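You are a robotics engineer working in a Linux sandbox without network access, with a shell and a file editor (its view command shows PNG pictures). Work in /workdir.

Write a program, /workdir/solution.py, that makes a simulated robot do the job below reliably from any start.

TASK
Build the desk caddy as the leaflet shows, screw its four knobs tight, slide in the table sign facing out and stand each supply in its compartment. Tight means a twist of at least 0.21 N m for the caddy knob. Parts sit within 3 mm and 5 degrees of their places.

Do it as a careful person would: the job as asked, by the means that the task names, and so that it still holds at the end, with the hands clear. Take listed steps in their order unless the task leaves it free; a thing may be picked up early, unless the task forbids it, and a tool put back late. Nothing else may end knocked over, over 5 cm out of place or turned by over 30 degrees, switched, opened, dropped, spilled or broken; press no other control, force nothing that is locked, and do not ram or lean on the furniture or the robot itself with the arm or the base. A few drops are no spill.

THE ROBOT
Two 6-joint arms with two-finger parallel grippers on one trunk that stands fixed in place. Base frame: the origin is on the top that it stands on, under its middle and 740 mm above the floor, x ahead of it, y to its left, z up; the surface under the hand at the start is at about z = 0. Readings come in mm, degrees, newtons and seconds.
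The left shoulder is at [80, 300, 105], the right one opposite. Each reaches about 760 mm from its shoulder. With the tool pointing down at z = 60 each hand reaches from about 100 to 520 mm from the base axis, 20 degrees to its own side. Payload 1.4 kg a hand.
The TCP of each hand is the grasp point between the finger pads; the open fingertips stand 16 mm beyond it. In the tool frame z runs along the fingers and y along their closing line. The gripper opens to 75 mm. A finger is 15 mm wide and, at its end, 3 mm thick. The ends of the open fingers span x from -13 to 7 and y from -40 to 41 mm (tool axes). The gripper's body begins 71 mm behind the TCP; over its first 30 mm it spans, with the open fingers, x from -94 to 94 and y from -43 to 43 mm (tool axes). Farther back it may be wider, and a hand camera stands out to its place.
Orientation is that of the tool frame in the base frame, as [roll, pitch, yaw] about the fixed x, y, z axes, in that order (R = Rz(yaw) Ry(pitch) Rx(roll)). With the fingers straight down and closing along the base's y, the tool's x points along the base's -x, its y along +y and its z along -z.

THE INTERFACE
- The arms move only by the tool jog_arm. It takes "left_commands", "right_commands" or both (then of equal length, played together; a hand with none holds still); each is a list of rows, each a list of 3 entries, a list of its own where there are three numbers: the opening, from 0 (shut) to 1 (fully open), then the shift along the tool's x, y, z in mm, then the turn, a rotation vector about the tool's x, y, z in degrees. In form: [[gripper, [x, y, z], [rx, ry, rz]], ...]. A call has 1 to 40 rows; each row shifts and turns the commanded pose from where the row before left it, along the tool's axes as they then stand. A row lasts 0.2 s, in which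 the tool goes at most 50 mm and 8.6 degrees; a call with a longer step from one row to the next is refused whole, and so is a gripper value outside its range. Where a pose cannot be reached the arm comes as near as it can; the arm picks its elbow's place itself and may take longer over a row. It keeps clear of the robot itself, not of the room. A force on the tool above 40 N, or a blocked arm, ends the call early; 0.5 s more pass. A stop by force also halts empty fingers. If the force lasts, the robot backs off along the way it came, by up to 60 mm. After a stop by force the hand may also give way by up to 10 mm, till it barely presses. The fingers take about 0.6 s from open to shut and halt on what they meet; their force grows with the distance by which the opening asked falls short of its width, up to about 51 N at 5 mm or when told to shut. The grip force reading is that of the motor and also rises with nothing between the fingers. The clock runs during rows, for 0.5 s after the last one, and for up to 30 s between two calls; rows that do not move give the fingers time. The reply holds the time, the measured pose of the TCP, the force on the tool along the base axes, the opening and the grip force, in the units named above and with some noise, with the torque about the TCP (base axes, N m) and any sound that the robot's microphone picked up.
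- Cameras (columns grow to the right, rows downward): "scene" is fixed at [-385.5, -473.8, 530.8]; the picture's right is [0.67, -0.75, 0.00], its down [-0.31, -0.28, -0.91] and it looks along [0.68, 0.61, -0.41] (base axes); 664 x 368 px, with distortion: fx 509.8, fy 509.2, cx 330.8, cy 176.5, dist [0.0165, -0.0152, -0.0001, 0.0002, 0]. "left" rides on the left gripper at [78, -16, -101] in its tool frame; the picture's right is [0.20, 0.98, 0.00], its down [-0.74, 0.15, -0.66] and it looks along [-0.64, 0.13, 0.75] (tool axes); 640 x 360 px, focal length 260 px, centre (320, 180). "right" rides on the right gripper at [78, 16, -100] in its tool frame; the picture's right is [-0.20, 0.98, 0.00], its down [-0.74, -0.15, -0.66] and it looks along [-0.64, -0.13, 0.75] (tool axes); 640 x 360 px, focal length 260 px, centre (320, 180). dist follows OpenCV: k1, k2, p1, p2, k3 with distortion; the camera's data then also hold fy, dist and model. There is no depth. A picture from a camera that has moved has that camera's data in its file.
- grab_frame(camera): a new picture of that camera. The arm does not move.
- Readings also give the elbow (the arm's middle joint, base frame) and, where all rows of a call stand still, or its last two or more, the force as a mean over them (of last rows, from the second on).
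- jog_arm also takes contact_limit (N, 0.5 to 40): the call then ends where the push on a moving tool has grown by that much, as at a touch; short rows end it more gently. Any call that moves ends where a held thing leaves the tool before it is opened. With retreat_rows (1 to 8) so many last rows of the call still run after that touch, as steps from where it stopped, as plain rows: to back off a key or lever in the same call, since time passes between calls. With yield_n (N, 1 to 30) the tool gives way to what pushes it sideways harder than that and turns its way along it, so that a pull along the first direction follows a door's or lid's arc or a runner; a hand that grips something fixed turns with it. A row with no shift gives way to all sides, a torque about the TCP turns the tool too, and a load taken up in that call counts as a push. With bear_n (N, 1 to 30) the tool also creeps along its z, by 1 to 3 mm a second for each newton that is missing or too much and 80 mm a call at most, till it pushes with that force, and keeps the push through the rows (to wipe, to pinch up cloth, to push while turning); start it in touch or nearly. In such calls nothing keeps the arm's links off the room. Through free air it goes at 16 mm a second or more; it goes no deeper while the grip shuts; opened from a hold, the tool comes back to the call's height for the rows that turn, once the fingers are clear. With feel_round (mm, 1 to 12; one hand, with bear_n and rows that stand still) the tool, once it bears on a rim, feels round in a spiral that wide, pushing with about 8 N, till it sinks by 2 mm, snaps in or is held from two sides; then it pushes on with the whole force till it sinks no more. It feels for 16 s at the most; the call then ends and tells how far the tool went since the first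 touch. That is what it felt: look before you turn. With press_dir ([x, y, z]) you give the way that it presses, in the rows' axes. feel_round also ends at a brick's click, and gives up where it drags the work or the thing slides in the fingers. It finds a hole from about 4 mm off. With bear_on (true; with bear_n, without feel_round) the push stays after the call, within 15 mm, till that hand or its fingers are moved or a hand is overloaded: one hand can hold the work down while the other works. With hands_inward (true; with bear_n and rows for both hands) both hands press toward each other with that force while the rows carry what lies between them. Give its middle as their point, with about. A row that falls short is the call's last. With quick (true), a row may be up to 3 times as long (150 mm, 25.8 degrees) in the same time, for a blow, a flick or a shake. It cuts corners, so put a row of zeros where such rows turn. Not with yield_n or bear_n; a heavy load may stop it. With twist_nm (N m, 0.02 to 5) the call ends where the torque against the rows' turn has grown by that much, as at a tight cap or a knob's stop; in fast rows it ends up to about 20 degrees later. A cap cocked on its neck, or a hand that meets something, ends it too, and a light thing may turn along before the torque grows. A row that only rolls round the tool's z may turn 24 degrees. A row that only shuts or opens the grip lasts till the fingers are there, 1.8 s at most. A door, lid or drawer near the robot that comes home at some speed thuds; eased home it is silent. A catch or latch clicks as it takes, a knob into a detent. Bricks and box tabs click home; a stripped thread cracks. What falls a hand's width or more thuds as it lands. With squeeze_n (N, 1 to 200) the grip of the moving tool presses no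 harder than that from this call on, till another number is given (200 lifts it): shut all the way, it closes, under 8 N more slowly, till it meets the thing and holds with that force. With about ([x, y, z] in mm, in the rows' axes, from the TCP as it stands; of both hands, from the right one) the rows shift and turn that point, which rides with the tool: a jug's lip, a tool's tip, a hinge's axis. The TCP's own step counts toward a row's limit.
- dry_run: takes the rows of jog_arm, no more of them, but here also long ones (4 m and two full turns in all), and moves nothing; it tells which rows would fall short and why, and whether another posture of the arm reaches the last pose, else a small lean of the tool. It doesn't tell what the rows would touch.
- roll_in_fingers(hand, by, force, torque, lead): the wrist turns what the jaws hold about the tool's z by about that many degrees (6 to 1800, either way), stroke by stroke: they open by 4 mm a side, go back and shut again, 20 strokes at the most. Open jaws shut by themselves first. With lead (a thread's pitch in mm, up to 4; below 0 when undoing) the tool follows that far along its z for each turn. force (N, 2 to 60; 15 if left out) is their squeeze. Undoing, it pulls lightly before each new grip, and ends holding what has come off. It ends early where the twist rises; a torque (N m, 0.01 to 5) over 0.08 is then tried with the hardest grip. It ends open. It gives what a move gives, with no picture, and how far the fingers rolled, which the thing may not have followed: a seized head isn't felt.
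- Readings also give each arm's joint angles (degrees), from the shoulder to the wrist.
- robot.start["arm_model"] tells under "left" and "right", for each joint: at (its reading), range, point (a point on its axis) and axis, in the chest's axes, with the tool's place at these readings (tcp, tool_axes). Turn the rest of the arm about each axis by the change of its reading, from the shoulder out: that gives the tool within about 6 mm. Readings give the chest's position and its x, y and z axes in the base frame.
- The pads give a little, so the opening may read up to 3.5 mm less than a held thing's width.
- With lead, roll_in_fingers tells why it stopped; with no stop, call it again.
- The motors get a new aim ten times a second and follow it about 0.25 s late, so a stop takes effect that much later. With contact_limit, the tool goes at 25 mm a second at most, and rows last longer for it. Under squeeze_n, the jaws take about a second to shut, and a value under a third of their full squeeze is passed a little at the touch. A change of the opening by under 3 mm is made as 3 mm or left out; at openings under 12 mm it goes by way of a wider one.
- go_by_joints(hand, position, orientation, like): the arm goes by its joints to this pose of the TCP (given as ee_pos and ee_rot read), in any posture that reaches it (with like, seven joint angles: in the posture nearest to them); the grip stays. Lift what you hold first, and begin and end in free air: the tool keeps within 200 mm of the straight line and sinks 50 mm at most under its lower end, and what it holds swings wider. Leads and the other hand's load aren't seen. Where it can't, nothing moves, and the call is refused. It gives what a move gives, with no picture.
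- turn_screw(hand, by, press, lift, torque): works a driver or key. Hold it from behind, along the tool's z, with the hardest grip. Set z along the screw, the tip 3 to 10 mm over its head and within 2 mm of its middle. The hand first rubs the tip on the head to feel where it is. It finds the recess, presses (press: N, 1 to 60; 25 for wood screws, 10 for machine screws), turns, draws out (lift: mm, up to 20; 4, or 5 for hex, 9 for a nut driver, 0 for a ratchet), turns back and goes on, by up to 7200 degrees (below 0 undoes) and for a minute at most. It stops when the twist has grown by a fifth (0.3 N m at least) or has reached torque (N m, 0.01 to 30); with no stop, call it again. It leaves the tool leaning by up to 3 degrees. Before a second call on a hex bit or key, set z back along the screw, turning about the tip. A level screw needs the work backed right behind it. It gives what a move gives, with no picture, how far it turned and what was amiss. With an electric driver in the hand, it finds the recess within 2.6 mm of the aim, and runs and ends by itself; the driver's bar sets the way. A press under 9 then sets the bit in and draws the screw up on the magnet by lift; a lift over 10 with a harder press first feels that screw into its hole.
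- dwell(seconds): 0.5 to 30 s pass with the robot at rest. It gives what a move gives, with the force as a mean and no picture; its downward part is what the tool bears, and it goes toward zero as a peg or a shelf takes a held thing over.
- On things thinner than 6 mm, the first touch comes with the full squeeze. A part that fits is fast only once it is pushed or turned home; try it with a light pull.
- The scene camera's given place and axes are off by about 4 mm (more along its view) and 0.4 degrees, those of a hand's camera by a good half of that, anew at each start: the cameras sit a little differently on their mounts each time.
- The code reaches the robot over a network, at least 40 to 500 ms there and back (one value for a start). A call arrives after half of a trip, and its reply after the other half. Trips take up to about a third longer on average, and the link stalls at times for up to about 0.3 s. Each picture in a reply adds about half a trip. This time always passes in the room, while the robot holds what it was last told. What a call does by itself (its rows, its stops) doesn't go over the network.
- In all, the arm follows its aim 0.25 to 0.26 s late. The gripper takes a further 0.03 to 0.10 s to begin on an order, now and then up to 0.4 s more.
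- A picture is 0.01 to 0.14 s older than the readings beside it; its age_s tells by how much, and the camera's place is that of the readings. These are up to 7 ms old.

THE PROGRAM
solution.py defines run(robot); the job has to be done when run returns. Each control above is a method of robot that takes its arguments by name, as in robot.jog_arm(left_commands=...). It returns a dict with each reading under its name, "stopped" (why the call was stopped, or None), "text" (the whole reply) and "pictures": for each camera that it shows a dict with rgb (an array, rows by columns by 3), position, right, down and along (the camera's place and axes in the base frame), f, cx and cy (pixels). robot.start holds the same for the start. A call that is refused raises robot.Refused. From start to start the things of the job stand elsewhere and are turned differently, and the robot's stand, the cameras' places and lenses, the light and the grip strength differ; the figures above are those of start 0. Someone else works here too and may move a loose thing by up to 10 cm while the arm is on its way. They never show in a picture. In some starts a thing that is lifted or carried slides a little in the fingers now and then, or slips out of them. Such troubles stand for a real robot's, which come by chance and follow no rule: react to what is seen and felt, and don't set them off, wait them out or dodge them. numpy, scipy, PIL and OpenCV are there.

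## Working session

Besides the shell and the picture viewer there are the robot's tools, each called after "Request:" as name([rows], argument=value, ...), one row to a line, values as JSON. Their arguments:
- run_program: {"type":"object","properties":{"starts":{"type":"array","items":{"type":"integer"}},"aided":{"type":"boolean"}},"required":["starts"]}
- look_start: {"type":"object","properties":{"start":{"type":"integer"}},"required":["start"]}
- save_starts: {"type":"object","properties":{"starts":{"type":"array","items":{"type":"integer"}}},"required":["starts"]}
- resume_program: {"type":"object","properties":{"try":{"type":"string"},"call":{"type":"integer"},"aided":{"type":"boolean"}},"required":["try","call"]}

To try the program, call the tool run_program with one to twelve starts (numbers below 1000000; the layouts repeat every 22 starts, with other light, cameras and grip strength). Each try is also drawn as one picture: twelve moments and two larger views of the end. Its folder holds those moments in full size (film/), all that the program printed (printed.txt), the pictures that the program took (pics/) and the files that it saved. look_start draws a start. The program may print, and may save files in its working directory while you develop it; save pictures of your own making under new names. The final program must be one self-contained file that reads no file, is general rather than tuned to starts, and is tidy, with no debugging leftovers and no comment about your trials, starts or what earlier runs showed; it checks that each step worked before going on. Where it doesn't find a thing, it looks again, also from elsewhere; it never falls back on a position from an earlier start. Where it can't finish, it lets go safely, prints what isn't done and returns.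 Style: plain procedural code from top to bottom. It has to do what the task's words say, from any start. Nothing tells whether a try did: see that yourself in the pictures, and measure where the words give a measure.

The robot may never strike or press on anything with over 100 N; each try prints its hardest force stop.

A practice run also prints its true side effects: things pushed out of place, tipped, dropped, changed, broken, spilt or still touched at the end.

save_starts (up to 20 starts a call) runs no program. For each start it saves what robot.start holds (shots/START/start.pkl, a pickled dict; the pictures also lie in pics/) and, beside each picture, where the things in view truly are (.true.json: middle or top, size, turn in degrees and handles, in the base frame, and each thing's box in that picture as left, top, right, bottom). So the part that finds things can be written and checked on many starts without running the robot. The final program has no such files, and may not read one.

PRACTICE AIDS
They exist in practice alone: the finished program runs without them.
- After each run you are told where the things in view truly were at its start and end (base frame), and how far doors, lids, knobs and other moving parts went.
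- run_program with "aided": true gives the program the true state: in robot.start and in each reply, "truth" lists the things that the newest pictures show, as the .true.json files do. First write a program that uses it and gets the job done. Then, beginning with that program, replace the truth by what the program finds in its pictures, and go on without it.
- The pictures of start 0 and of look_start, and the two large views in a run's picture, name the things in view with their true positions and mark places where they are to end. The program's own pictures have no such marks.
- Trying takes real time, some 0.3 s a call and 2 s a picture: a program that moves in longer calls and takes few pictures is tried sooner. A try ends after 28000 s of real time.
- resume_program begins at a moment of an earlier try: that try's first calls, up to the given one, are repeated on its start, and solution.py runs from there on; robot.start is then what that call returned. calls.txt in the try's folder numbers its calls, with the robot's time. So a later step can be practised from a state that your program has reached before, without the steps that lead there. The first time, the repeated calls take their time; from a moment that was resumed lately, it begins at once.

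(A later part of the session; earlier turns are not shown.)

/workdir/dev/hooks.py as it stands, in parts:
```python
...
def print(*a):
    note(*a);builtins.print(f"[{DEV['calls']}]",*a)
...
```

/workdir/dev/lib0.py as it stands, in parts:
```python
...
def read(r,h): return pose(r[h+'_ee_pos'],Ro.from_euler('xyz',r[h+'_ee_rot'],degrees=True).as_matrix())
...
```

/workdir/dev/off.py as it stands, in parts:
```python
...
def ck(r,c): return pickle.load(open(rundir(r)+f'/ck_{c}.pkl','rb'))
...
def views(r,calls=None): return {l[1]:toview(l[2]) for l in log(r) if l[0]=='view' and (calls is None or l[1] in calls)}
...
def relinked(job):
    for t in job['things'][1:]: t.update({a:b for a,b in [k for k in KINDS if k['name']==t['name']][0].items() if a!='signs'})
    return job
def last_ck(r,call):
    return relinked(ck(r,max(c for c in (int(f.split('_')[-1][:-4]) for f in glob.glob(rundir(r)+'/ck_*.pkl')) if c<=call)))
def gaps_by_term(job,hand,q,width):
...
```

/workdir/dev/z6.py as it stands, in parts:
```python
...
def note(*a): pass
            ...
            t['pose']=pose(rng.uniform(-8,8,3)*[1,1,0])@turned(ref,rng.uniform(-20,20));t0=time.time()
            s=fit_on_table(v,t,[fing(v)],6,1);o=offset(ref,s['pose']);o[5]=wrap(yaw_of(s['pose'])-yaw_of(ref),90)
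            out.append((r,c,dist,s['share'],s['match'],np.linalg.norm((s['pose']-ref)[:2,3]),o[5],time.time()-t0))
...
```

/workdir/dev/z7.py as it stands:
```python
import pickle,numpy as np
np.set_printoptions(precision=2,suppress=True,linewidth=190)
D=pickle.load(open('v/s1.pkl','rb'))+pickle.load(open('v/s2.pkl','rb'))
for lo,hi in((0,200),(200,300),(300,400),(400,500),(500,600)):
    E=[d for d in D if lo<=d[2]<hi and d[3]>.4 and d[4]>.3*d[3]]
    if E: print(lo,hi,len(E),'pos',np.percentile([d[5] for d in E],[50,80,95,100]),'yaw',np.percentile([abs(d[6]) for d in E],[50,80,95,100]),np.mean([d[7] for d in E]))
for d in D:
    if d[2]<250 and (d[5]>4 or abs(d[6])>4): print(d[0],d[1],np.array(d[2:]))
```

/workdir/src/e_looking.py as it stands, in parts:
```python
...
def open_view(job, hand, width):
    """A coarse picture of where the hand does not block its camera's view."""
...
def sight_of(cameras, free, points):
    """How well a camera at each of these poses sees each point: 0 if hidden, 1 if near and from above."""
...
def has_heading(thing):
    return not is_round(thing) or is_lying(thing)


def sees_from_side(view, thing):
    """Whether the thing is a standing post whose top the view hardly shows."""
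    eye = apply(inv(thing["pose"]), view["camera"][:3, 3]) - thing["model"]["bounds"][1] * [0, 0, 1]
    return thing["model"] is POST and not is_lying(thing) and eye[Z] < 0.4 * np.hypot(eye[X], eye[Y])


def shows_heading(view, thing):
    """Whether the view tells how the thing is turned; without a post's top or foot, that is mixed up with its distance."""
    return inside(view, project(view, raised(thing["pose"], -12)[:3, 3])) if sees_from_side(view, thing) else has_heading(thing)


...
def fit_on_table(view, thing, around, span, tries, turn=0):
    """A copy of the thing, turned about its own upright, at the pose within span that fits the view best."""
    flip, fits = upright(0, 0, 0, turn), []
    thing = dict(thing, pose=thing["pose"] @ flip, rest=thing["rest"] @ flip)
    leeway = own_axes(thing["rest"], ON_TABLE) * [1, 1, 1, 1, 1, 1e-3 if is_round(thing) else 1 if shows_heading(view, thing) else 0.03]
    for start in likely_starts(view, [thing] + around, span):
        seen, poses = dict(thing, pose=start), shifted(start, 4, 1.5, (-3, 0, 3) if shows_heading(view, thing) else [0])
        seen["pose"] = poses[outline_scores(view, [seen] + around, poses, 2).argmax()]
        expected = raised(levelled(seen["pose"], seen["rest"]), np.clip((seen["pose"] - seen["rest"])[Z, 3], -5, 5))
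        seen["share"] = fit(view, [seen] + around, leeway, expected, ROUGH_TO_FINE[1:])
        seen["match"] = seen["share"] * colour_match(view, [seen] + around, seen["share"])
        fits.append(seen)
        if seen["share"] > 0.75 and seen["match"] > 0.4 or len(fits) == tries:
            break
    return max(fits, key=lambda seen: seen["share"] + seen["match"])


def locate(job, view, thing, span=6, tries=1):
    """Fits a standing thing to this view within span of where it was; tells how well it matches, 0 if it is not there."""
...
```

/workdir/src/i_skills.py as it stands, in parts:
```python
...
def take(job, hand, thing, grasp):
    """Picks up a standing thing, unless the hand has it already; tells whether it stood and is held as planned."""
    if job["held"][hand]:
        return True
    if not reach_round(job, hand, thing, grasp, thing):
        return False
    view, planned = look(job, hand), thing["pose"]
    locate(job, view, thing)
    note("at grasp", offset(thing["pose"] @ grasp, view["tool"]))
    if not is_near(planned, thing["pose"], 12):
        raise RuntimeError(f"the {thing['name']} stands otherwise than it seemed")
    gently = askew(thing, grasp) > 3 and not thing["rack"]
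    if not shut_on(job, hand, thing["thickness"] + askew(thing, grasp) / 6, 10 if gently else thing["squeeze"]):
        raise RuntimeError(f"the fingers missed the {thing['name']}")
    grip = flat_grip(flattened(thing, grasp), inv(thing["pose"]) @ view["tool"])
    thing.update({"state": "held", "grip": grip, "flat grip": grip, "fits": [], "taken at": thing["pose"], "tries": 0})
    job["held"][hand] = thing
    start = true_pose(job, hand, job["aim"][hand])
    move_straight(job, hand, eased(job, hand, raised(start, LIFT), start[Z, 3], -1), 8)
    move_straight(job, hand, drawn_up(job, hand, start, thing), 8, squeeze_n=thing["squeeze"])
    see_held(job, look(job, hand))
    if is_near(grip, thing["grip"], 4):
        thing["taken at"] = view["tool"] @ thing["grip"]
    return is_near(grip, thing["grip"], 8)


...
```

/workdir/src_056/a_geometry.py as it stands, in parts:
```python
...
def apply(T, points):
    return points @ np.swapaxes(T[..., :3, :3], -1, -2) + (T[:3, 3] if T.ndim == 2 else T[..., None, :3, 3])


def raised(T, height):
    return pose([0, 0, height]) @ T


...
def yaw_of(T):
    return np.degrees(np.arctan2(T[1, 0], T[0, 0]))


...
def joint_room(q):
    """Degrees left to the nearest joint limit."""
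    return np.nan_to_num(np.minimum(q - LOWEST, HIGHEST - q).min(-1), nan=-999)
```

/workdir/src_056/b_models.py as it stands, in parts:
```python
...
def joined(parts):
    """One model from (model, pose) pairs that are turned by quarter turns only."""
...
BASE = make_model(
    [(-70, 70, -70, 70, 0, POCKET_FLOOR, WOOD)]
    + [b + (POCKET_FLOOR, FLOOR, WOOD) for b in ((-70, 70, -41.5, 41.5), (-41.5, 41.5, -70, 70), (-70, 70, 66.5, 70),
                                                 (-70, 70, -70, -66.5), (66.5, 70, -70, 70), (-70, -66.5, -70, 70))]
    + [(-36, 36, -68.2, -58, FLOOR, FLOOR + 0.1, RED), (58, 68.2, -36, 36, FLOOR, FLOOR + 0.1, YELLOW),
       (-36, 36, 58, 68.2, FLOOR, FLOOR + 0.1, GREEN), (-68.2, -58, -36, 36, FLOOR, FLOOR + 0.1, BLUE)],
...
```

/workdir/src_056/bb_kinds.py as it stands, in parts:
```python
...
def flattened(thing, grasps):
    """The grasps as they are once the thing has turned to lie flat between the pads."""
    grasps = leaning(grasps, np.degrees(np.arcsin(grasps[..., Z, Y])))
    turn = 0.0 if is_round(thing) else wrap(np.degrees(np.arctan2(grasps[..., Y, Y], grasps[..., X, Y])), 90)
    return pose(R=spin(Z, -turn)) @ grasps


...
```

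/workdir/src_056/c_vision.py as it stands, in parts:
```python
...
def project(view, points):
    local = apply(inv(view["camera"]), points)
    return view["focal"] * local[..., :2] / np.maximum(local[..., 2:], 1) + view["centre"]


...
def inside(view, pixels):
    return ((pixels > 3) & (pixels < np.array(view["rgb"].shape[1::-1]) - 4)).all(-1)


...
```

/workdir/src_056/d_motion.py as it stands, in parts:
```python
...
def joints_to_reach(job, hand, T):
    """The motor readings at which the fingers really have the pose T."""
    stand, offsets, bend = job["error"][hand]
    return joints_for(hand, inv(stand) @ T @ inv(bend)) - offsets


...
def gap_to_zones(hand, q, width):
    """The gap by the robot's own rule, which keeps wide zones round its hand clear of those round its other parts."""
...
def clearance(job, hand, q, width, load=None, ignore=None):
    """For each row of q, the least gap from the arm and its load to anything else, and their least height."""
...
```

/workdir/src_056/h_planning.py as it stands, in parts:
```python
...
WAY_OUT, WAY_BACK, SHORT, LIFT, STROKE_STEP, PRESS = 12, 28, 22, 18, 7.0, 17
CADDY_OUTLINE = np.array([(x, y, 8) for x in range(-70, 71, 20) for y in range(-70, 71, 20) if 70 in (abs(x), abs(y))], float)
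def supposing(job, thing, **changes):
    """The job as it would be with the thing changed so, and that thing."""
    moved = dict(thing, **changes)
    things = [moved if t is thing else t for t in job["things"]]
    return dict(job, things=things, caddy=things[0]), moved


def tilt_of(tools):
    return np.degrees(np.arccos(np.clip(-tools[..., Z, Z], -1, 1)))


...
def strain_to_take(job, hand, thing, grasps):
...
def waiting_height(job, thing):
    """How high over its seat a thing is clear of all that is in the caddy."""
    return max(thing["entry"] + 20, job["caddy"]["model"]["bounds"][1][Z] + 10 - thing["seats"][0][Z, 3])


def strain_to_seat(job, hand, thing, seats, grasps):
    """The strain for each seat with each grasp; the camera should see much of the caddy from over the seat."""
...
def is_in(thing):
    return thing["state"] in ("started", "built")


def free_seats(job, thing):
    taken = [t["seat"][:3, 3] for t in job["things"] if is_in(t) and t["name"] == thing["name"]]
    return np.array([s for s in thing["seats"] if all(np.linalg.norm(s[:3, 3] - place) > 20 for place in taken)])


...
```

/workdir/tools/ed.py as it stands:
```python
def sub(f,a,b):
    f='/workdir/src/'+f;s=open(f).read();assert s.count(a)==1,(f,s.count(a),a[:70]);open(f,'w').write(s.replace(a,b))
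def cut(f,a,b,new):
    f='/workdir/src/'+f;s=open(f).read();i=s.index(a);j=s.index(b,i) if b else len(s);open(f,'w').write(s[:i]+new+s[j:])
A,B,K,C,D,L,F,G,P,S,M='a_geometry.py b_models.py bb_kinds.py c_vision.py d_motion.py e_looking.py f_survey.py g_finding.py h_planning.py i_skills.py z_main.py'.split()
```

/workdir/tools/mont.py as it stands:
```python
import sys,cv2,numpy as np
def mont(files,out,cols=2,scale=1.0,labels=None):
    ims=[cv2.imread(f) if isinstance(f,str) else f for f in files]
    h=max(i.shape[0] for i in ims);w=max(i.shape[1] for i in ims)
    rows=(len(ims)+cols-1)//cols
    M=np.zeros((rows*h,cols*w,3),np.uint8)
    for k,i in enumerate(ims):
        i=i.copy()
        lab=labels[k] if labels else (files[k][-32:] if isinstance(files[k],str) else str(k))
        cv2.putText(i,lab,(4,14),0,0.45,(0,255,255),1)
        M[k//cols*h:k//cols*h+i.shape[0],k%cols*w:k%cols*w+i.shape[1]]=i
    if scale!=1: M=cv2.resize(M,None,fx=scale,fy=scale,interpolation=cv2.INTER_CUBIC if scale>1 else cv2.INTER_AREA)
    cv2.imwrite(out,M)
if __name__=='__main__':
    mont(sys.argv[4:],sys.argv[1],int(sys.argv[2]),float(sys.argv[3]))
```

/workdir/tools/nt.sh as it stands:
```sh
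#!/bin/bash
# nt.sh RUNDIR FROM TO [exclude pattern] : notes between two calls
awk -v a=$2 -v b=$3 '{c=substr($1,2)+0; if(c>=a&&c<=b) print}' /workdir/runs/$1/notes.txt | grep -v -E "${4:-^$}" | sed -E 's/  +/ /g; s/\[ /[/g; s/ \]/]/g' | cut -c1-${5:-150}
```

View /workdir/v/v1.png

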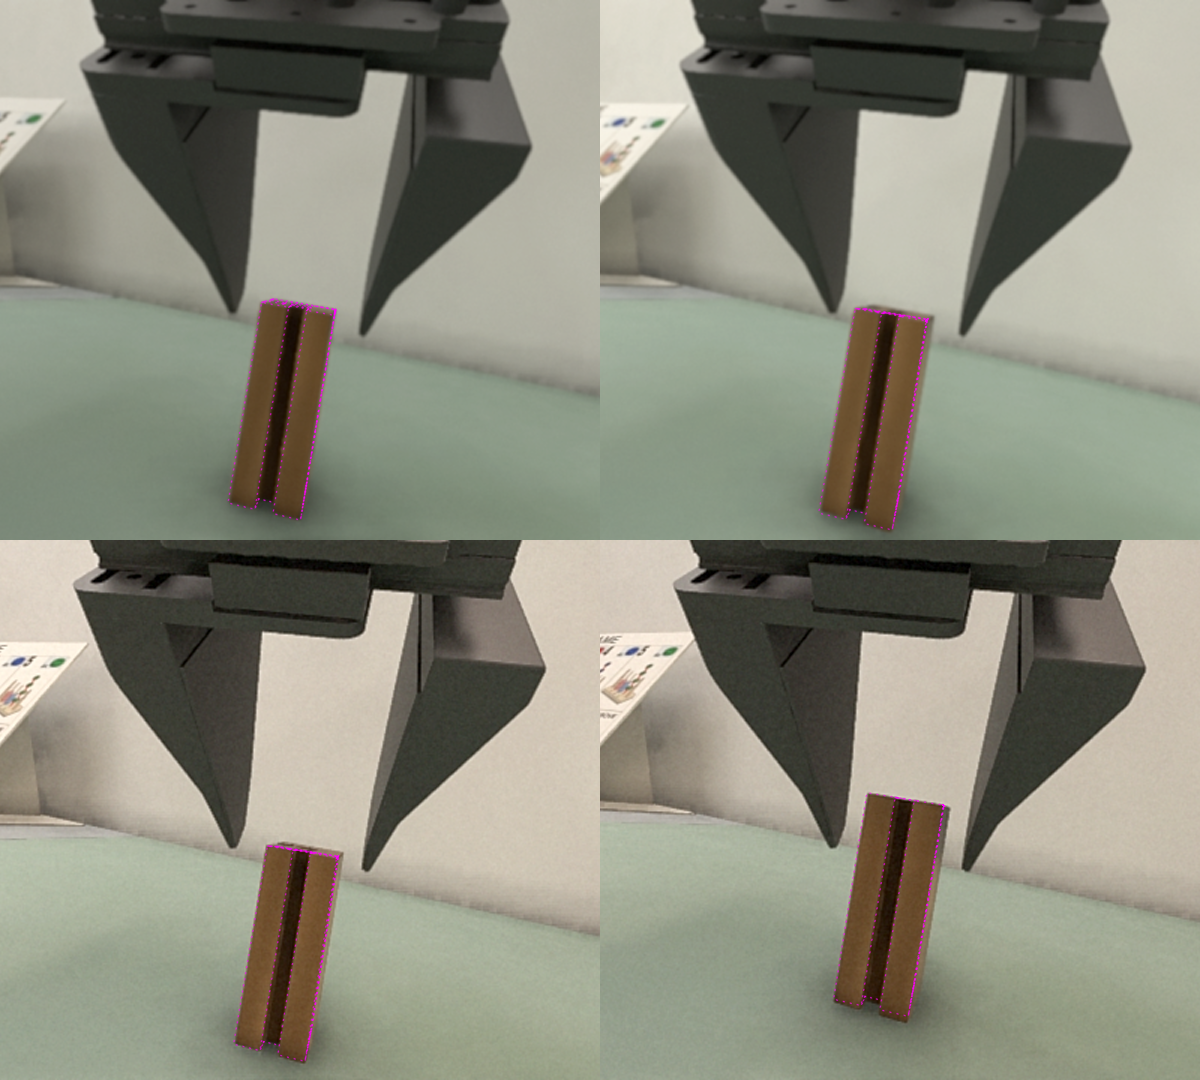

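```bash
cd /workdir && python3 - <<'E'
exec(open('/workdir/tools/ed.py').read())
sub(L,'''    return inside(view, project(view, raised(thing["pose"], -12)[:3, 3])) if sees_from_side(view, thing) else has_heading(thing)
''','''    if not sees_from_side(view, thing):
        return has_heading(thing)
    foot = raised(thing["pose"], -8)[:3, 3]
    return inside(view, project(view, foot)) and np.linalg.norm(foot - view["camera"][:3, 3]) < 450
''')
sub(L,'''        if seen["share"] > 0.75 and seen["match"] > 0.4 or len(fits) == tries:''','''        if seen["share"] > (0.92 if sees_from_side(view, thing) else 0.75) and seen["match"] > 0.4 or len(fits) == tries:''')
sub(S,'''    locate(job, view, thing)
    note("at grasp"''','''    locate(job, view, thing, 6, 6)
    note("at grasp"''')
E
sed -i 's/fit_on_table(v,t,\[fing(v)\],6,1)/fit_on_table(v,t,[fing(v)],6,6 if dist<250 else 1)/' dev/z6.py
(timeout 570 python3 dev/z6.py v/s1.pkl $(ls runs | grep -E "^056|^049") $(ls runs | grep -E "^051") & timeout 570 python3 dev/z6.py v/s2.pkl $(ls runs | grep -E "^055")  $(ls runs | grep -E "^050"); wait); python3 dev/z7.py | head -40
cat > dev/z8.py <<'E'
exec(open('/workdir/dev/off.py').read())
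r='056_start471';job=last_ck(r,272)
t=[t for t in job['things'] if t['name']=='post' and t['state']=='loose'][0]
for c,v in views(r,[274,278,281,283,285,290,293,295,297,299,302]).items():
    print(c,shows_heading(v,t),end=' ');locate(job,v,t,28 if c in(274,278,290) else 6,6);print('   ',t['pose'][:3,3],yaw_of(t['pose']))
E
python3 dev/z8.py | grep -v ^locate
```

```text
24
40
0 200 26 pos [0.82 2.71 6.28 7.02] yaw [ 0.96  1.43  4.62 11.92] 0.11022692460280198
200 300 21 pos [4.52 7.3  8.36 8.76] yaw [1.19 1.4  1.68 1.81] 0.09352407001313709
300 400 12 pos [ 7.82  9.03 12.54 15.81] yaw [0.49 2.01 5.3  6.53] 0.05785928169886271
400 500 5 pos [ 7.38 13.54 22.83 25.93] yaw [ 5.26 16.1  23.2  25.57] 0.04826531410217285
049_start359 183 [237.     0.96   0.9    7.3    1.56   0.05]
049_start359 185 [236.67   0.96   0.9    7.26   1.61   0.05]
049_start359 187 [216.54   0.96   0.91   6.66   1.4    0.05]
049_start359 191 [235.52   0.97   0.91   6.39   1.81   0.05]
049_start359 146 [239.82   0.69   0.63   8.17  -1.31   0.19]
049_start359 148 [237.03   0.68   0.63   8.36  -1.38   0.19]
049_start359 150 [217.5    0.65   0.57   7.72  -1.22   0.2 ]
056_start467 225 [225.34   0.94   0.89   4.29   0.83   0.05]
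056_start480 304 [172.85   0.95   0.88   6.37  -4.75   0.12]
056_start480 306 [166.09   0.94   0.88   7.02  -3.99   0.08]
056_start480 308 [171.35   0.84   0.8    4.38  -1.43   0.2 ]
056_start480 310 [165.05   0.89   0.85   4.97  -0.06   0.21]
056_start480 321 [166.06   0.46   0.44   2.71  11.92   0.03]
051_start405 304 [139.57   0.8    0.71   6.01  -0.92   0.2 ]
055_start458 274 [157.16   0.85   0.82   1.47  -4.25   0.21]
050_start374 162 [228.89   0.58   0.56   4.52  -0.85   0.19]
050_start379 223 [221.76   0.96   0.9    4.62  -0.1    0.05]
274 False signs [ 0.   -0.74 -1.14 -0.4 ] [-0.08 -0.26 -0.31 -0.13]
    [452.8  850.55   4.73] -33.3610966640461
278 False signs [-0.01 -0.62 -0.61  0.  ] [-0.08 -1.   -1.45 -0.52]
    [452.06 845.8    6.56] -33.41065720891691
281 False signs [ 0.   -0.55 -0.95 -0.39] [-0.09 -1.63 -2.06 -0.52]
    [450.08 846.     4.64] -30.569704780262956
283 False signs [ 0.   -0.42 -0.55 -0.14] [-0.09 -2.18 -3.01 -0.92]
    [449.76 845.17   4.02] -29.996948931569992
285 True signs [ 0.    0.   -0.08 -0.08] [-0.09 -2.6  -3.56 -1.05]
    [463.02 870.86   2.  ] -49.05775254066761
290 False signs [ 0.   -0.66 -0.73 -0.07] [ 0.    0.   -0.08 -0.08]
    [464.77 871.08   3.71] -49.65642788184902
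293 False signs [-0.15 -0.15  0.    0.  ] [ 0.   -0.66 -0.81 -0.15]
    [461.49 872.72   2.18] -139.3829764279941
295 False signs [-0.01  0.    0.   -0.01] [-0.15 -0.15 -0.81 -0.81]
    [461.11 872.34   2.1 ] -49.48002024871128
297 True signs [-0.21 -0.21  0.    0.  ] [-0.15 -0.81 -0.82 -0.16]
    [461.81 872.3    2.23] -139.5749922913185
299 True signs [ 0.   -0.01 -0.01  0.  ] [-0.16 -0.37 -1.03 -0.82]
    [460.98 872.78   2.06] -139.78971336445943
302 True signs [-0.23  0.    0.   -0.23] [-0.16 -0.37 -1.03 -0.82]
    [464.14 870.53   3.64] -49.37117438542263
```

```bash
cd /workdir && grep -E "choice|direct|Trouble|CHECK" runs/056_start463/notes.txt | tail -42 | cut -c1-150; echo; grep -E "choice|direct|Trouble" runs/056_start482/notes.txt | tail -32 | cut -c1-150; cat dev/map.py; ls runs/056_start463/ck* | tail -5;  ls runs/056_start482/ck* | tail -15
```

```text
[1258 2358s] choice building_plans relay right crayon tube 15.0 [ 287.82 -156.9     0.  ] 16.27
[1283 2423s] CHECKPOINT before crayon tube
[1283 2423s] direct crayon tube 3.25
[1283 2423s] choice building_plans build left crayon tube 30.0 [-25. -25.  10.] -150.0
[1306 2468s] CHECKPOINT over the seat crayon tube
[1322 2494s] CHECKPOINT before glue stick
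[1322 2494s] direct glue stick inf
[1322 2494s] choice building_plans relay right glue stick 15.0 [ 290.58 -115.84    0.  ] 126.43
[1351 2565s] CHECKPOINT before glue stick
[1351 2565s] direct glue stick 3.7
[1351 2565s] choice building_plans build left glue stick 30.0 [ 25. -25.  10.] -30.0
[1370 2606s] CHECKPOINT over the seat glue stick
[1388 2636s] CHECKPOINT before pencil tube
[1388 2636s] direct pencil tube inf
[1388 2636s] choice building_plans slide_caddy right green wall 10.0 [ 161.39 -121.55    0.12] -30.27
[1404 2684s] CHECKPOINT before pencil tube
[1404 2684s] direct pencil tube inf
[1404 2684s] Trouble: no hand can get on with the pencil tube
[1405 2701s] CHECKPOINT before pencil tube
[1405 2701s] direct pencil tube inf
[1405 2701s] Trouble: no hand can get on with the pencil tube
[1406 2716s] CHECKPOINT before pencil tube
[1415 2727s] direct pencil tube inf
[1415 2727s] Trouble: no hand can get on with the pencil tube
[1416 2743s] CHECKPOINT before pencil tube
[1416 2743s] direct pencil tube inf
[1416 2743s] Trouble: no hand can get on with the pencil tube
[1417 2761s] CHECKPOINT before pencil tube
[1417 2761s] direct pencil tube inf
[1417 2761s] Trouble: no hand can get on with the pencil tube
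[1418 2778s] CHECKPOINT before pencil tube
[1418 2778s] direct pencil tube inf
[1418 2778s] Trouble: no hand can get on with the pencil tube
[1419 2796s] CHECKPOINT before pencil tube
[1428 2807s] direct pencil tube inf
[1428 2807s] Trouble: no hand can get on with the pencil tube
[1429 2826s] CHECKPOINT before pencil tube
[1429 2826s] direct pencil tube inf
[1429 2826s] Trouble: no hand can get on with the pencil tube
[1430 2844s] CHECKPOINT before pencil tube
[1430 2844s] direct pencil tube inf
[1430 2844s] Trouble: no hand can get on with the pencil tube

[483 681s] choice building_plans build left green wall 30.0 [ 0. 54. 10.] 0.0
[521 731s] direct lower divider inf
[521 731s] Trouble: no hand can get on with the lower divider
[522 735s] direct lower divider inf
[522 735s] Trouble: no hand can get on with the lower divider
[532 749s] direct lower divider inf
[532 749s] Trouble: no hand can get on with the lower divider
[533 753s] direct lower divider inf
[533 753s] choice thinning_plans relay left crayon tube 30.0 [361.79  50.99   0.  ] 10.11
[559 788s] direct lower divider inf
[559 788s] choice thinning_plans relay left knob 0.0 [ 67.12 103.79   0.  ] -5.57
[586 823s] direct lower divider inf
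[586 823s] choice thinning_plans relay left knob 0.0 [221.84 171.71   0.  ] 51.57
[592 823s] Trouble: there is no free way
[593 830s] direct lower divider inf
[593 830s] choice thinning_plans relay left knob 0.0 [288.72 169.49   0.  ] 52.87
[597 839s] direct lower divider inf
[597 839s] choice thinning_plans relay left knob 20.0 [364.84 172.19   0.  ] -19.17
[601 845s] direct lower divider inf
[601 845s] choice thinning_plans relay left knob 0.0 [232.61 171.81   0.  ] 96.33
[605 851s] direct lower divider inf
[605 851s] choice thinning_plans relay left knob 40.0 [376.02 145.85   0.  ] 115.06
[632 889s] direct lower divider inf
[632 889s] Trouble: no hand can get on with the lower divider
[633 898s] direct lower divider inf
[633 898s] Trouble: no hand can get on with the lower divider
[643 913s] direct lower divider inf
[643 913s] Trouble: no hand can get on with the lower divider
[644 921s] direct lower divider inf
[644 921s] Trouble: no hand can get on with the lower divider
[645 928s] direct lower divider inf
[645 928s] Trouble: no hand can get on with the lower divider
exec(open('/workdir/dev/off.py').read())
# map.py RUN ck,ck : top view of what is believed
def top(job,s=.8):
    im=np.full((int(900*s),int(1500*s),3),255,np.uint8);c=job['caddy']['pose'][1,3]
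    px=lambda p:np.stack([(750-(p[...,1]-c))*s,(750-p[...,0])*s],-1).astype(np.int32)
    for p in px(job['clutter'].data): cv2.circle(im,tuple(map(int,p)),2,(170,170,170),-1)
    y,f=job['far edge'];cv2.polylines(im,[px(np.c_[f,y])],False,(0,0,255),1)
    for t in job['racks']+[t for t in job['things'] if t['state']=='loose']:
        P=px(apply(t['pose'],t['model']['points']));cv2.polylines(im,[cv2.convexHull(P)],True,(200,0,0) if 'name' in t else (0,100,180),1)
        if 'name' in t: cv2.putText(im,t['name'][:10],tuple(map(int,P.mean(0)+[8,-8])),0,.4,(0,0,0),1)
    cv2.line(im,*[tuple(map(int,p)) for p in px(apply(job['caddy']['pose'],np.array([[-40,-60,0],[40,-60,0.]])))],(0,0,255),3)
    for h in SIDE: cv2.circle(im,tuple(map(int,px(arm_root(h)))),30,(0,150,0),1)
    return im[:,int(250*s):int(1250*s)]
if __name__=='__main__' and 'map.py' in sys.argv[0]:
    cv2.imwrite('/workdir/v/v2.png',np.hstack([top(ck(sys.argv[1],int(c))) for c in sys.argv[2].split(',')]))
runs/056_start463/ck_964.pkl
runs/056_start463/ck_968.pkl
runs/056_start463/ck_972.pkl
runs/056_start463/ck_976.pkl
runs/056_start463/ck_990.pkl
runs/056_start482/ck_521.pkl
runs/056_start482/ck_522.pkl
runs/056_start482/ck_523.pkl
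runs/056_start482/ck_533.pkl
runs/056_start482/ck_559.pkl
runs/056_start482/ck_586.pkl
runs/056_start482/ck_593.pkl
runs/056_start482/ck_597.pkl
runs/056_start482/ck_601.pkl
runs/056_start482/ck_605.pkl
runs/056_start482/ck_632.pkl
runs/056_start482/ck_633.pkl
runs/056_start482/ck_634.pkl
runs/056_start482/ck_644.pkl
runs/056_start482/ck_645.pkl
```

```bash
cd /workdir && python3 dev/map.py 056_start463 1388,1404 && cp v/v2.png v/v3.png && python3 dev/map.py 056_start482 521,645 && python3 -c "
import cv2,numpy as np
cv2.imwrite('v/v1.png',np.vstack([cv2.imread('v/v3.png'),cv2.imread('v/v2.png')]))"
```

```text
(no output)
```

View /workdir/v/v1.png

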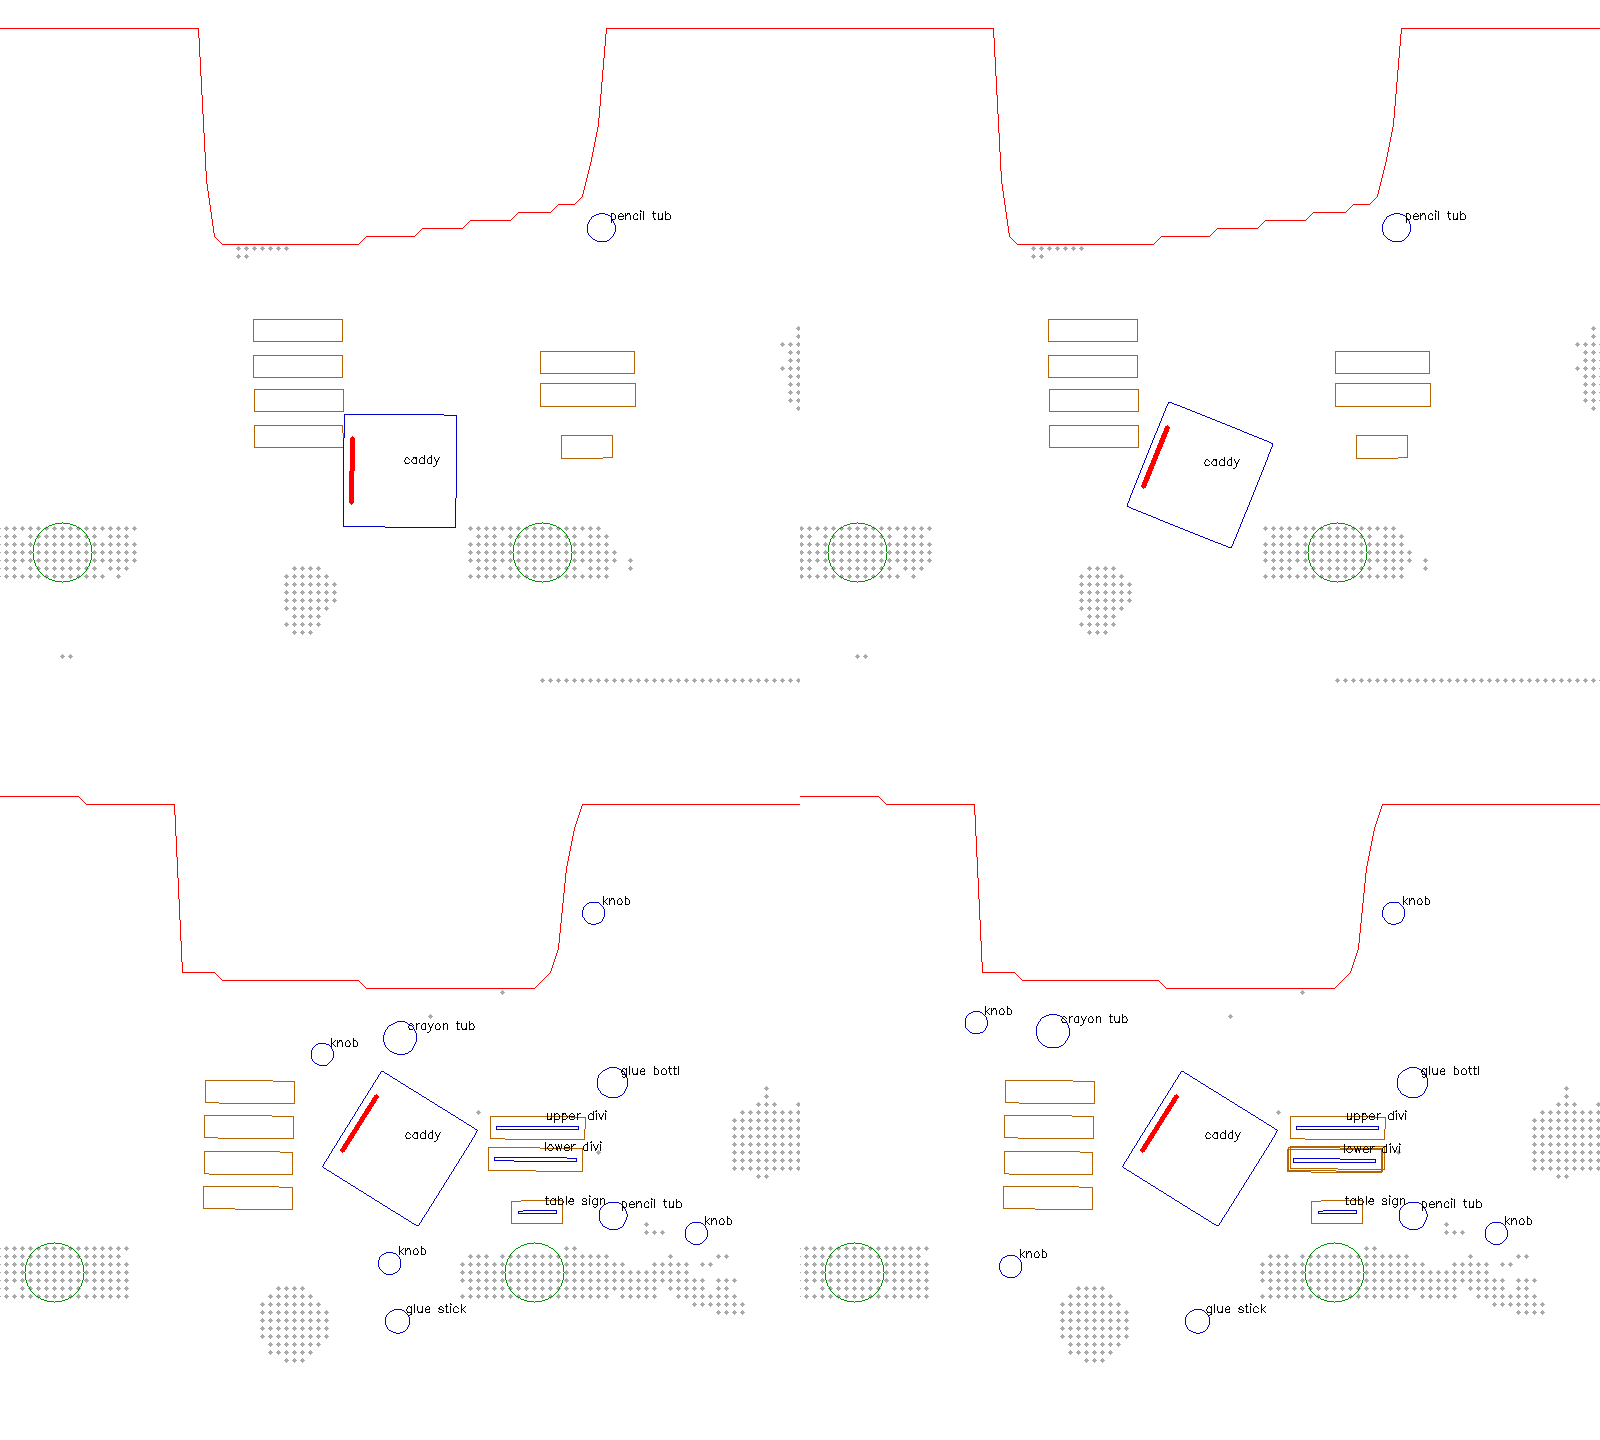

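```bash
cd /workdir && cat > dev/z9.py <<'E'
exec(open('/workdir/dev/off.py').read())
import time
def relink2(job):
    relinked(job);job['caddy']['model']=joined([(BASE,np.eye(4))]+[(t['model'],t['seat']) for t in job['things'] if is_in(t)]);return job
if 'z9' in sys.argv[0]:
  for a in sys.argv[2:]:
    r,c=a.split(':');job=relink2(ck(r,int(c)));t=[t for t in job['things'] if t['name'].startswith(sys.argv[1]) and t['state']!='built'][0]
    print('---',a,job['caddy']['pose'][:2,3],yaw_of(job['caddy']['pose']),job['hands'],job['troubles'],t['pose'][:3,3])
    for hand in job['hands']:
        cost=strain_to_take(job,hand,t,t['grasps']);print(hand,'take',np.isfinite(cost).sum(),cost.min())
        s=strain_to_seat(job,hand,t,free_seats(job,t),t['grasps']);print(hand,'seat',np.isfinite(s).sum(),s.min(),'both',(s+cost).min())
        for what,T in (('take',t['pose']@t['grasps']),('seat',(job['caddy']['pose']@free_seats(job,t)[:,None]@t['grasps']).reshape(-1,4,4))):
            q=joints_to_reach(job,hand,T);ok=(joint_room(q)>1)&(tilt_of(T)<(t['steepest'] if what=='seat' else 99))
            if ok.any():
                w=t['opening'] if what=='take' else t['thickness']+WAY_OUT
                j=supposing(job,t,margin=-3)[0] if what=='take' else job
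                g=clearance(j,hand,q[ok],w)[0]
                for n in np.argsort(-g)[:3]: print('  ',what,round(g[n],1),q[ok][n],round(float(tilt_of(T[ok][n]))),gap_to_zones(hand,q[ok][n][None],w),gaps_by_term(j,hand,q[ok][n],w)[:3])
E
python3 dev/z9.py pencil 056_start463:1388 056_start463:1404; python3 dev/z9.py lower 056_start482:521
```

```text
--- 056_start463:1388 [ 161.39 -121.55] 179.72621590107215 ['left', 'right'] 0 [ 465.32 -373.43    0.  ]
left take 0 inf
left seat 0 inf both inf
   seat 5.3 [74.49 40.27 51.39 72.35 95.49 31.68] 15 [89.76] [(5.3, 'hand', 4, 'caddy'), (98.0, 'hand', 'mast'), (105.4, 'hand', 0, 'rack')]
   seat 5.3 [74.49 40.27 51.39 72.35 95.49 31.68] 15 [89.76] [(5.3, 'hand', 4, 'caddy'), (98.0, 'hand', 'mast'), (105.4, 'hand', 0, 'rack')]
   seat 5.3 [74.49 40.27 51.39 72.35 95.49 31.68] 15 [89.76] [(5.3, 'hand', 4, 'caddy'), (98.0, 'hand', 'mast'), (105.4, 'hand', 0, 'rack')]
right take 71 0.43614761345378494
right seat 0 inf both inf
   take 11.6 [-33.68  32.5   92.16  61.25  36.25  87.15] 55 [176.75] [(8.6, 'hand', 2, 'pencil tube'), (61.8, 'hand', 'room'), (74.5, 'hand', 33, 'rack')]
   take 11.6 [-33.16  18.72 113.45  32.4   37.92 113.33] 55 [124.07] [(8.6, 'hand', 19, 'pencil tube'), (58.7, 'hand', 33, 'rack'), (78.0, 'hand', 'room')]
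   take 11.6 [  12.67   15.39  118.86   24.65  142.35 -115.19] 55 [105.53] [(8.6, 'hand', 2, 'pencil tube'), (38.0, 'hand', 'room'), (70.3, 'hand', 16, 'rack')]
   seat 6.3 [ 37.46 -14.89 121.21  75.06  90.24  85.66] 0 [77.61] [(6.3, 'hand', 2, 'caddy'), (85.6, 'link', 0, 'caddy'), (104.2, 'hand', 0, 'rack')]
   seat 6.3 [ 37.46 -14.89 121.21  75.06  90.24  85.66] 0 [77.61] [(6.3, 'hand', 2, 'caddy'), (85.6, 'link', 0, 'caddy'), (104.2, 'hand', 0, 'rack')]
   seat 6.3 [ 37.46 -14.89 121.21  75.06  90.24  85.66] 0 [77.61] [(6.3, 'hand', 2, 'caddy'), (85.6, 'link', 0, 'caddy'), (104.2, 'hand', 0, 'rack')]
--- 056_start463:1404 [ 156.22 -127.73] 158.04776477463648 ['left', 'right'] 0 [ 465.32 -373.43    0.  ]
left take 0 inf
left seat 0 inf both inf
   seat 5.3 [76.82 43.18 46.39 72.97 90.92 12.84] 15 [70.74] [(5.3, 'hand', 4, 'caddy'), (83.2, 'hand', 'parked', 1), (95.1, 'column')]
   seat 5.3 [76.82 43.18 46.39 72.97 90.92 12.84] 15 [70.74] [(5.3, 'hand', 4, 'caddy'), (83.2, 'hand', 'parked', 1), (95.1, 'column')]
   seat 5.3 [76.82 43.18 46.39 72.97 90.92 12.84] 15 [70.74] [(5.3, 'hand', 4, 'caddy'), (83.2, 'hand', 'parked', 1), (95.1, 'column')]
right take 71 0.43614761345378494
right seat 0 inf both inf
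   take 11.6 [-33.68  32.5   92.16  61.25  36.25  87.15] 55 [176.75] [(8.6, 'hand', 2, 'pencil tube'), (61.8, 'hand', 'room'), (74.5, 'hand', 33, 'rack')]
   take 11.6 [-33.16  18.72 113.45  32.4   37.92 113.33] 55 [124.07] [(8.6, 'hand', 19, 'pencil tube'), (58.7, 'hand', 33, 'rack'), (78.0, 'hand', 'room')]
   take 11.6 [  12.67   15.39  118.86   24.65  142.35 -115.19] 55 [105.53] [(8.6, 'hand', 2, 'pencil tube'), (38.0, 'hand', 'room'), (70.3, 'hand', 16, 'rack')]
   seat 6.3 [ 37.55 -23.59 126.82  78.04  90.38 107.43] 0 [53.4] [(6.3, 'hand', 2, 'caddy'), (73.5, 'self'), (83.4, 'column')]
   seat 6.3 [ 37.55 -23.59 126.82  78.04  90.38 107.43] 0 [53.4] [(6.3, 'hand', 2, 'caddy'), (73.5, 'self'), (83.4, 'column')]
   seat 6.3 [ 37.55 -23.59 126.82  78.04  90.38 107.43] 0 [53.4] [(6.3, 'hand', 2, 'caddy'), (73.5, 'self'), (83.4, 'column')]
--- 056_start482:521 [ 214.18 -132.28] 148.09734876826684 ['left'] 0 [ 200.72 -301.73    5.  ]
left take 0 inf
left seat 4 0.9935420140990845 both inf
   seat 24.2 [ 73.02  34.69  72.91  53.29 103.27  40.25] 20 [102.78] [(24.2, 'hand', 26, 'caddy'), (55.8, 'hand', 16, 'crayon tube'), (71.7, 'hand', 42, 'glue stick')]
   seat 24.2 [ 73.02  34.69  72.91  53.29 103.27  40.25] 20 [102.78] [(24.2, 'hand', 26, 'caddy'), (55.8, 'hand', 16, 'crayon tube'), (71.7, 'hand', 42, 'glue stick')]
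   seat 20.4 [ 75.65  27.75  85.66  40.2  110.54  40.68] 30 [88.61] [(20.4, 'hand', 10, 'caddy'), (64.4, 'hand', 42, 'glue stick'), (64.5, 'hand', 'mast')]
```

```bash
cd /workdir && cat > dev/z10.py <<'E'
exec(open('/workdir/dev/z9.py').read())
r,c=sys.argv[2].split(':');job=relink2(ck(r,int(c)));t=[t for t in job['things'] if t['name'].startswith(sys.argv[1]) and t['state']!='built'][0]
seats=free_seats(job,t);tools=np.unique((seats[:,None]@flattened(t,t['grasps'])).reshape(-1,4,4).round(5),axis=0);caddy=job['caddy']['pose']
at=caddy@tools;over=raised(at,waiting_height(job,t));w=t['thickness']+WAY_OUT;print(waiting_height(job,t))
for hand in job['hands']:
    qa,qo=joints_to_reach(job,hand,at),joints_to_reach(job,hand,over);ok=(joint_room(qa)>1)&(tilt_of(at)<=35)
    g=np.full(len(at),-99.);g[ok]=clearance(job,hand,qa[ok],w)[0];ok&=g>0
    seen=(sight_of(over@job['mount'][hand],open_view(job,hand,t['thickness']),apply(caddy,CADDY_OUTLINE))>0).mean(1)
    for n in np.flatnonzero(ok)[::1+ok.sum()//14]: print(hand,round(g[n],1),round(float(tilt_of(at[n]))),qa[n],qo[n],round(float(joint_room(qo[n])),1),round(seen[n],2))
E
python3 dev/z10.py pencil 056_start463:1404; grep -n "def joint_room" -B3 -A8 src/a_geometry.py; grep -n "LIMITS\|RANGE" src/a_geometry.py | head; cat src/f_survey.py
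```

```text
140.0
left 0.3 15 [  86.37   32.84   68.01   69.59  102.8  -113.18] [  86.12     nan     nan     nan  102.77 -113.43] -999.0 0.93
left 3.9 15 [ 76.71  49.4   34.73  86.96  75.35 -61.46] [ 76.48    nan    nan    nan  75.33 -61.69] -999.0 0.36
left 2.9 15 [ 76.7   46.85  39.55  81.4   77.34 -46.18] [ 76.48    nan    nan    nan  77.31 -46.4 ] -999.0 0.36
left 2.9 15 [ 76.71  45.04  42.94  77.18  80.11 -31.14] [ 76.49    nan    nan    nan  80.06 -31.36] -999.0 0.32
left 1.7 30 [ 74.7   26.17  76.76  46.39  77.75 -16.08] [ 74.45    nan    nan    nan  77.63 -16.3 ] -999.0 0.0
left 4.3 15 [76.77 43.25 46.29 72.94 87.13 -1.72] [76.54   nan   nan   nan 87.07 -1.94] -999.0 0.21
left 5.3 15 [76.82 43.18 46.39 72.97 90.92 12.84] [76.59   nan   nan   nan 90.86 12.62] -999.0 0.21
left 0.1 15 [ 76.98  46.37  40.37  81.49 100.51  57.26] [ 76.75    nan    nan    nan 100.48  57.03] -999.0 0.36
right 0.2 0 [ 63.62 -21.17 125.2   77.92  90.09 -91.51] [ 63.13 -13.24  86.53 108.68  90.1  -92.01] -20.7 0.82
right 0.2 30 [ 88.2  -14.26 130.53  76.43 117.67 -64.11] [ 87.64 -12.66  97.04 108.04 117.78 -64.72] -20.0 0.54
right 1.6 0 [ 58.45 -12.36 119.17  75.13  89.72 -36.68] [ 58.07  -5.54  80.47 107.01  89.73 -37.06] -19.0 0.71
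right 3.4 0 [ 55.98 -11.07 118.19  74.77  89.68 -24.15] [ 55.63  -4.35  79.44 106.81  89.69 -24.5 ] -18.8 0.71
right 3.1 30 [ 40.04 -35.16 133.85  60.56  70.03 -35.98] [ 39.65 -24.83  95.28  88.93  69.89 -36.36] -0.9 0.14
right 3.2 0 [ 53.3  -10.27 117.58  74.52  89.66 -11.83] [ 52.96  -3.61  78.8  106.65  89.67 -12.16] -18.6 0.71
right 2.6 0 [ 50.51  -9.99 117.38  74.38  89.67   0.39] [ 50.19  -3.35  78.59 106.53  89.68   0.07] -18.5 0.71
right 4.3 15 [ 50.02 -24.59 126.66  64.89  92.72  14.65] [ 49.63 -15.72  87.58  95.09  92.62  14.27] -7.1 0.39
right 5.6 15 [ 23.17 -24.79 131.3   74.82  75.52  93.18] [ 23.   -18.02  94.28 105.11  75.52  93.  ] -17.1 0.75
right 1.7 15 [ 51.06 -18.99 122.75  80.77 104.76 106.22] [ 50.66 -10.81  83.48 111.76 104.79 105.81] -23.8 0.18
right 0.3 30 [ 22.78   2.63 117.2   84.1   69.66  43.61] [ 22.67   2.82  84.78 116.36  69.71  43.5 ] -28.4 0.89
right 0.2 0 [ 38.57 -16.07 122.05  75.4   90.02  63.45] [ 38.29  -8.87  83.43 106.82  90.02  63.17] -18.8 0.54
143-    return np.stack([-s * swing, shoulder, elbow, 180 + np.degrees(pitch) - shoulder - elbow, 90 + s * lean, s * roll], -1)
144-
145-
146:def joint_room(q):
147-    """Degrees left to the nearest joint limit."""
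148-    return np.nan_to_num(np.minimum(q - LOWEST, HIGHEST - q).min(-1), nan=-999)
149-
150-
# ---------------------------------------------------------------- finding everything on the table

def table_places(step):
    """A grid over the part of the table that the arms may reach."""
    return np.stack(np.meshgrid(np.arange(-100, 721, step), np.arange(-1000, 1061, step), [0.0], indexing="ij"), -1)[:, :, 0]


def seen_at(view, image, points):
    """The image's values where these points appear."""
    return sample(image, project(view, points.reshape(-1, 3)).reshape(-1, points.shape[-2], 2)).reshape(points.shape[:-1])


def widened(view, colour, pixels):
    return cv2.dilate(view["like"][colour].astype(np.float32), np.ones((pixels, pixels)))


def base_guesses(views):
    """Poses at which a view shows a wooden square with the four stripes round it, the best first."""
    guesses, places = [], table_places(10).reshape(-1, 3)
    inner = np.array([(x, y, FLOOR) for x in (-40, 0, 40) for y in (-40, 0, 40)])
    stripe = np.array([(x, y, FLOOR) for x in (-22, 0, 22) for y in (-54, -63, -72)])
    for view in views:
        sight = sight_of(view["camera"], view["free"], places)
        near = np.flatnonzero((sight > 0.15) & (places[:, X] < 480))
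        near = near[seen_at(view, view["like"][WOOD], places[near, None] + inner).mean(1) > 0.5] if len(near) else near
        if len(near):
            poses = (pose(places[near])[:, None] @ pose(R=spin(Z, np.arange(0, 360.0, 10))))[:800].reshape(-1, 4, 4)
            stripes = [seen_at(view, widened(view, colour, 5), apply(poses @ upright(0, 0, 0, 90 * k), stripe))
                       for k, colour in enumerate((RED, YELLOW, GREEN, BLUE))]
            scores = np.reshape(stripes, (4, -1, 3, 3)).max(3).mean((0, 2))
            scores *= seen_at(view, view["like"][WOOD], apply(poses, inner)).mean(1)
            guesses.append((scores.max() * sight[near[scores.argmax() // 36]] ** 0.2, poses[scores.argmax()], view))
    return sorted(guesses, key=lambda guess: -guess[0])


def nearest_hands(job, place):
    return sorted(job["hands"], key=lambda hand: np.linalg.norm(arm_root(hand) - place))


def places_near(hand, radius):
    places = table_places(45).reshape(-1, 3)
    return places[(np.linalg.norm(places - arm_root(hand), axis=1) < radius) & (places[:, X] < 560)]


def get_bearings(job):
    """Looks over the table with both hands, finds the base and calibrates on it; returns the views."""
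    views, sightings, open_views = [], [], {}
    job.update(UNKNOWN_ROOM, hands=list(SIDE))
    for hand in SIDE:
        set_opening(job, hand, 75)
        open_views[hand] = [look(job, hand)]
        park(job, hand)
        open_views[hand].append(look(job, hand))
        set_opening(job, hand, 0)
    for _ in range(3):
        for hand in SIDE:
            views += look_over(job, hand, places_near(hand, 680), 8, [v for v in views if v["hand"] == hand])
            measure_tint(job, [v for v in views + open_views[hand] if v["hand"] == hand])
            measure_mount(job, open_views[hand])
        for view in views:
            place_camera(job, view)
        for score, job["caddy"]["pose"], view in base_guesses(views)[:6]:
            note("base guess", score, job["caddy"]["pose"][:2, 3], yaw_of(job["caddy"]["pose"]))
            if sight_base(job, view, sightings, 18):
                break
        if sightings:
            break
    else:
        raise RuntimeError("the base is nowhere to be seen")
    job["caddy"]["state"] = "loose"
    for hand in nearest_hands(job, job["caddy"]["pose"][:3, 3]):
        if not calibrate(job, hand, sightings, views):
            job["hands"].remove(hand)
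    for view in views:
        place_camera(job, view)
    return [view for view in views if view["hand"] in job["hands"]]
```

```bash
cd /workdir && bash tools/nt.sh 056_start482 0 135 "signs|likely|confirm|locate|errors|found" 150 | head -70
```

```text
[64 82s] base guess 0.82 [240. -180.] 10.0
[64 82s] sight base left 0.9 0.9 [-22.71 23.93 27.19 -3.67 -0.08 -0.95]
[67 85s] sight base right 0.83 0.2 [-4.47 8.87 -0.26 1.34 0.39 -0.8]
[70 87s] sight base right 0.68 0.16 [-1.17 7.7 4.5 0.74 -3.05 -1.82]
[73 89s] sight base right 0.47 0.27 [-6.09 7.76 -5.48 6.87 -4.92 -3.52]
[76 91s] sight base right 0.69 0.27 [-0.45 0.95 2.44 1.08 -3.04 -1.85]
[79 93s] sight base right 0.82 0.32 [-2.24 3.35 6.38 1.79 -0.75 -1.04]
[82 95s] sight base right 0.88 0.3 [-0.96 2.2 7.58 1.37 -0.86 -1.61]
[85 97s] sight base right 0.63 0.24 [0.97 2.77 1.29 1.57 1.55 0.08]
[88 99s] sight base right 0.7 0.38 [-1.55 -0.36 2.42 0.87 -1.28 -1.64]
[91 102s] sight base right 0.83 0.29 [-5.21 -3.22 0.71 0.14 0.01 -0.79]
[94 108s] sight base right 0.56 0.17 [-0.83 -1.32 0.24 -4.55 0.4 -1.5]
[97 110s] sight base right 0.59 0.11 [0.35 4.25 2.93 3.09 -1.41 -0.53]
[100 113s] sight base right 0.5 0.19 [0.4 0.54 -4.35 3.2 -2.21 -0.46]
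[103 116s] sight base right 0.91 0.38 [-0.71 -0.06 2.63 1.3 -0.96 -1.49]
[106 118s] sight base right 0.89 0.19 [-2.29 0.7 0.1 0.52 -0.23 -0.92]
[111 125s] sight base left 0.93 0.86 [-7.88 -1.96 -1.98 -0.37 0.53 -0.03]
[114 132s] sight base left 0.93 0.9 [1.65 -0.08 2.04 -0.2 -0.07 0.06]
[117 135s] sight base left 0.84 0.89 [2.8 0.88 -2.5 0.29 -0.1 0.19]
[120 139s] sight base left 0.91 0.9 [-1.78 -1.8 1.81 0.06 0.14 -0.21]
[123 145s] sight base left 0.91 0.85 [1.3 1.87 -1.16 0.15 0.32 0.31]
[126 148s] sight base left 0.88 0.88 [0.61 -1.14 0.12 -0.05 -0.1 0.04]
[129 154s] sight base left 0.88 0.86 [1.46 0.39 0.51 0.21 -0.13 0.19]
[132 157s] sight base left 0.86 0.92 [2.21 -0.04 0.09 0.05 0.04 0.33]
```

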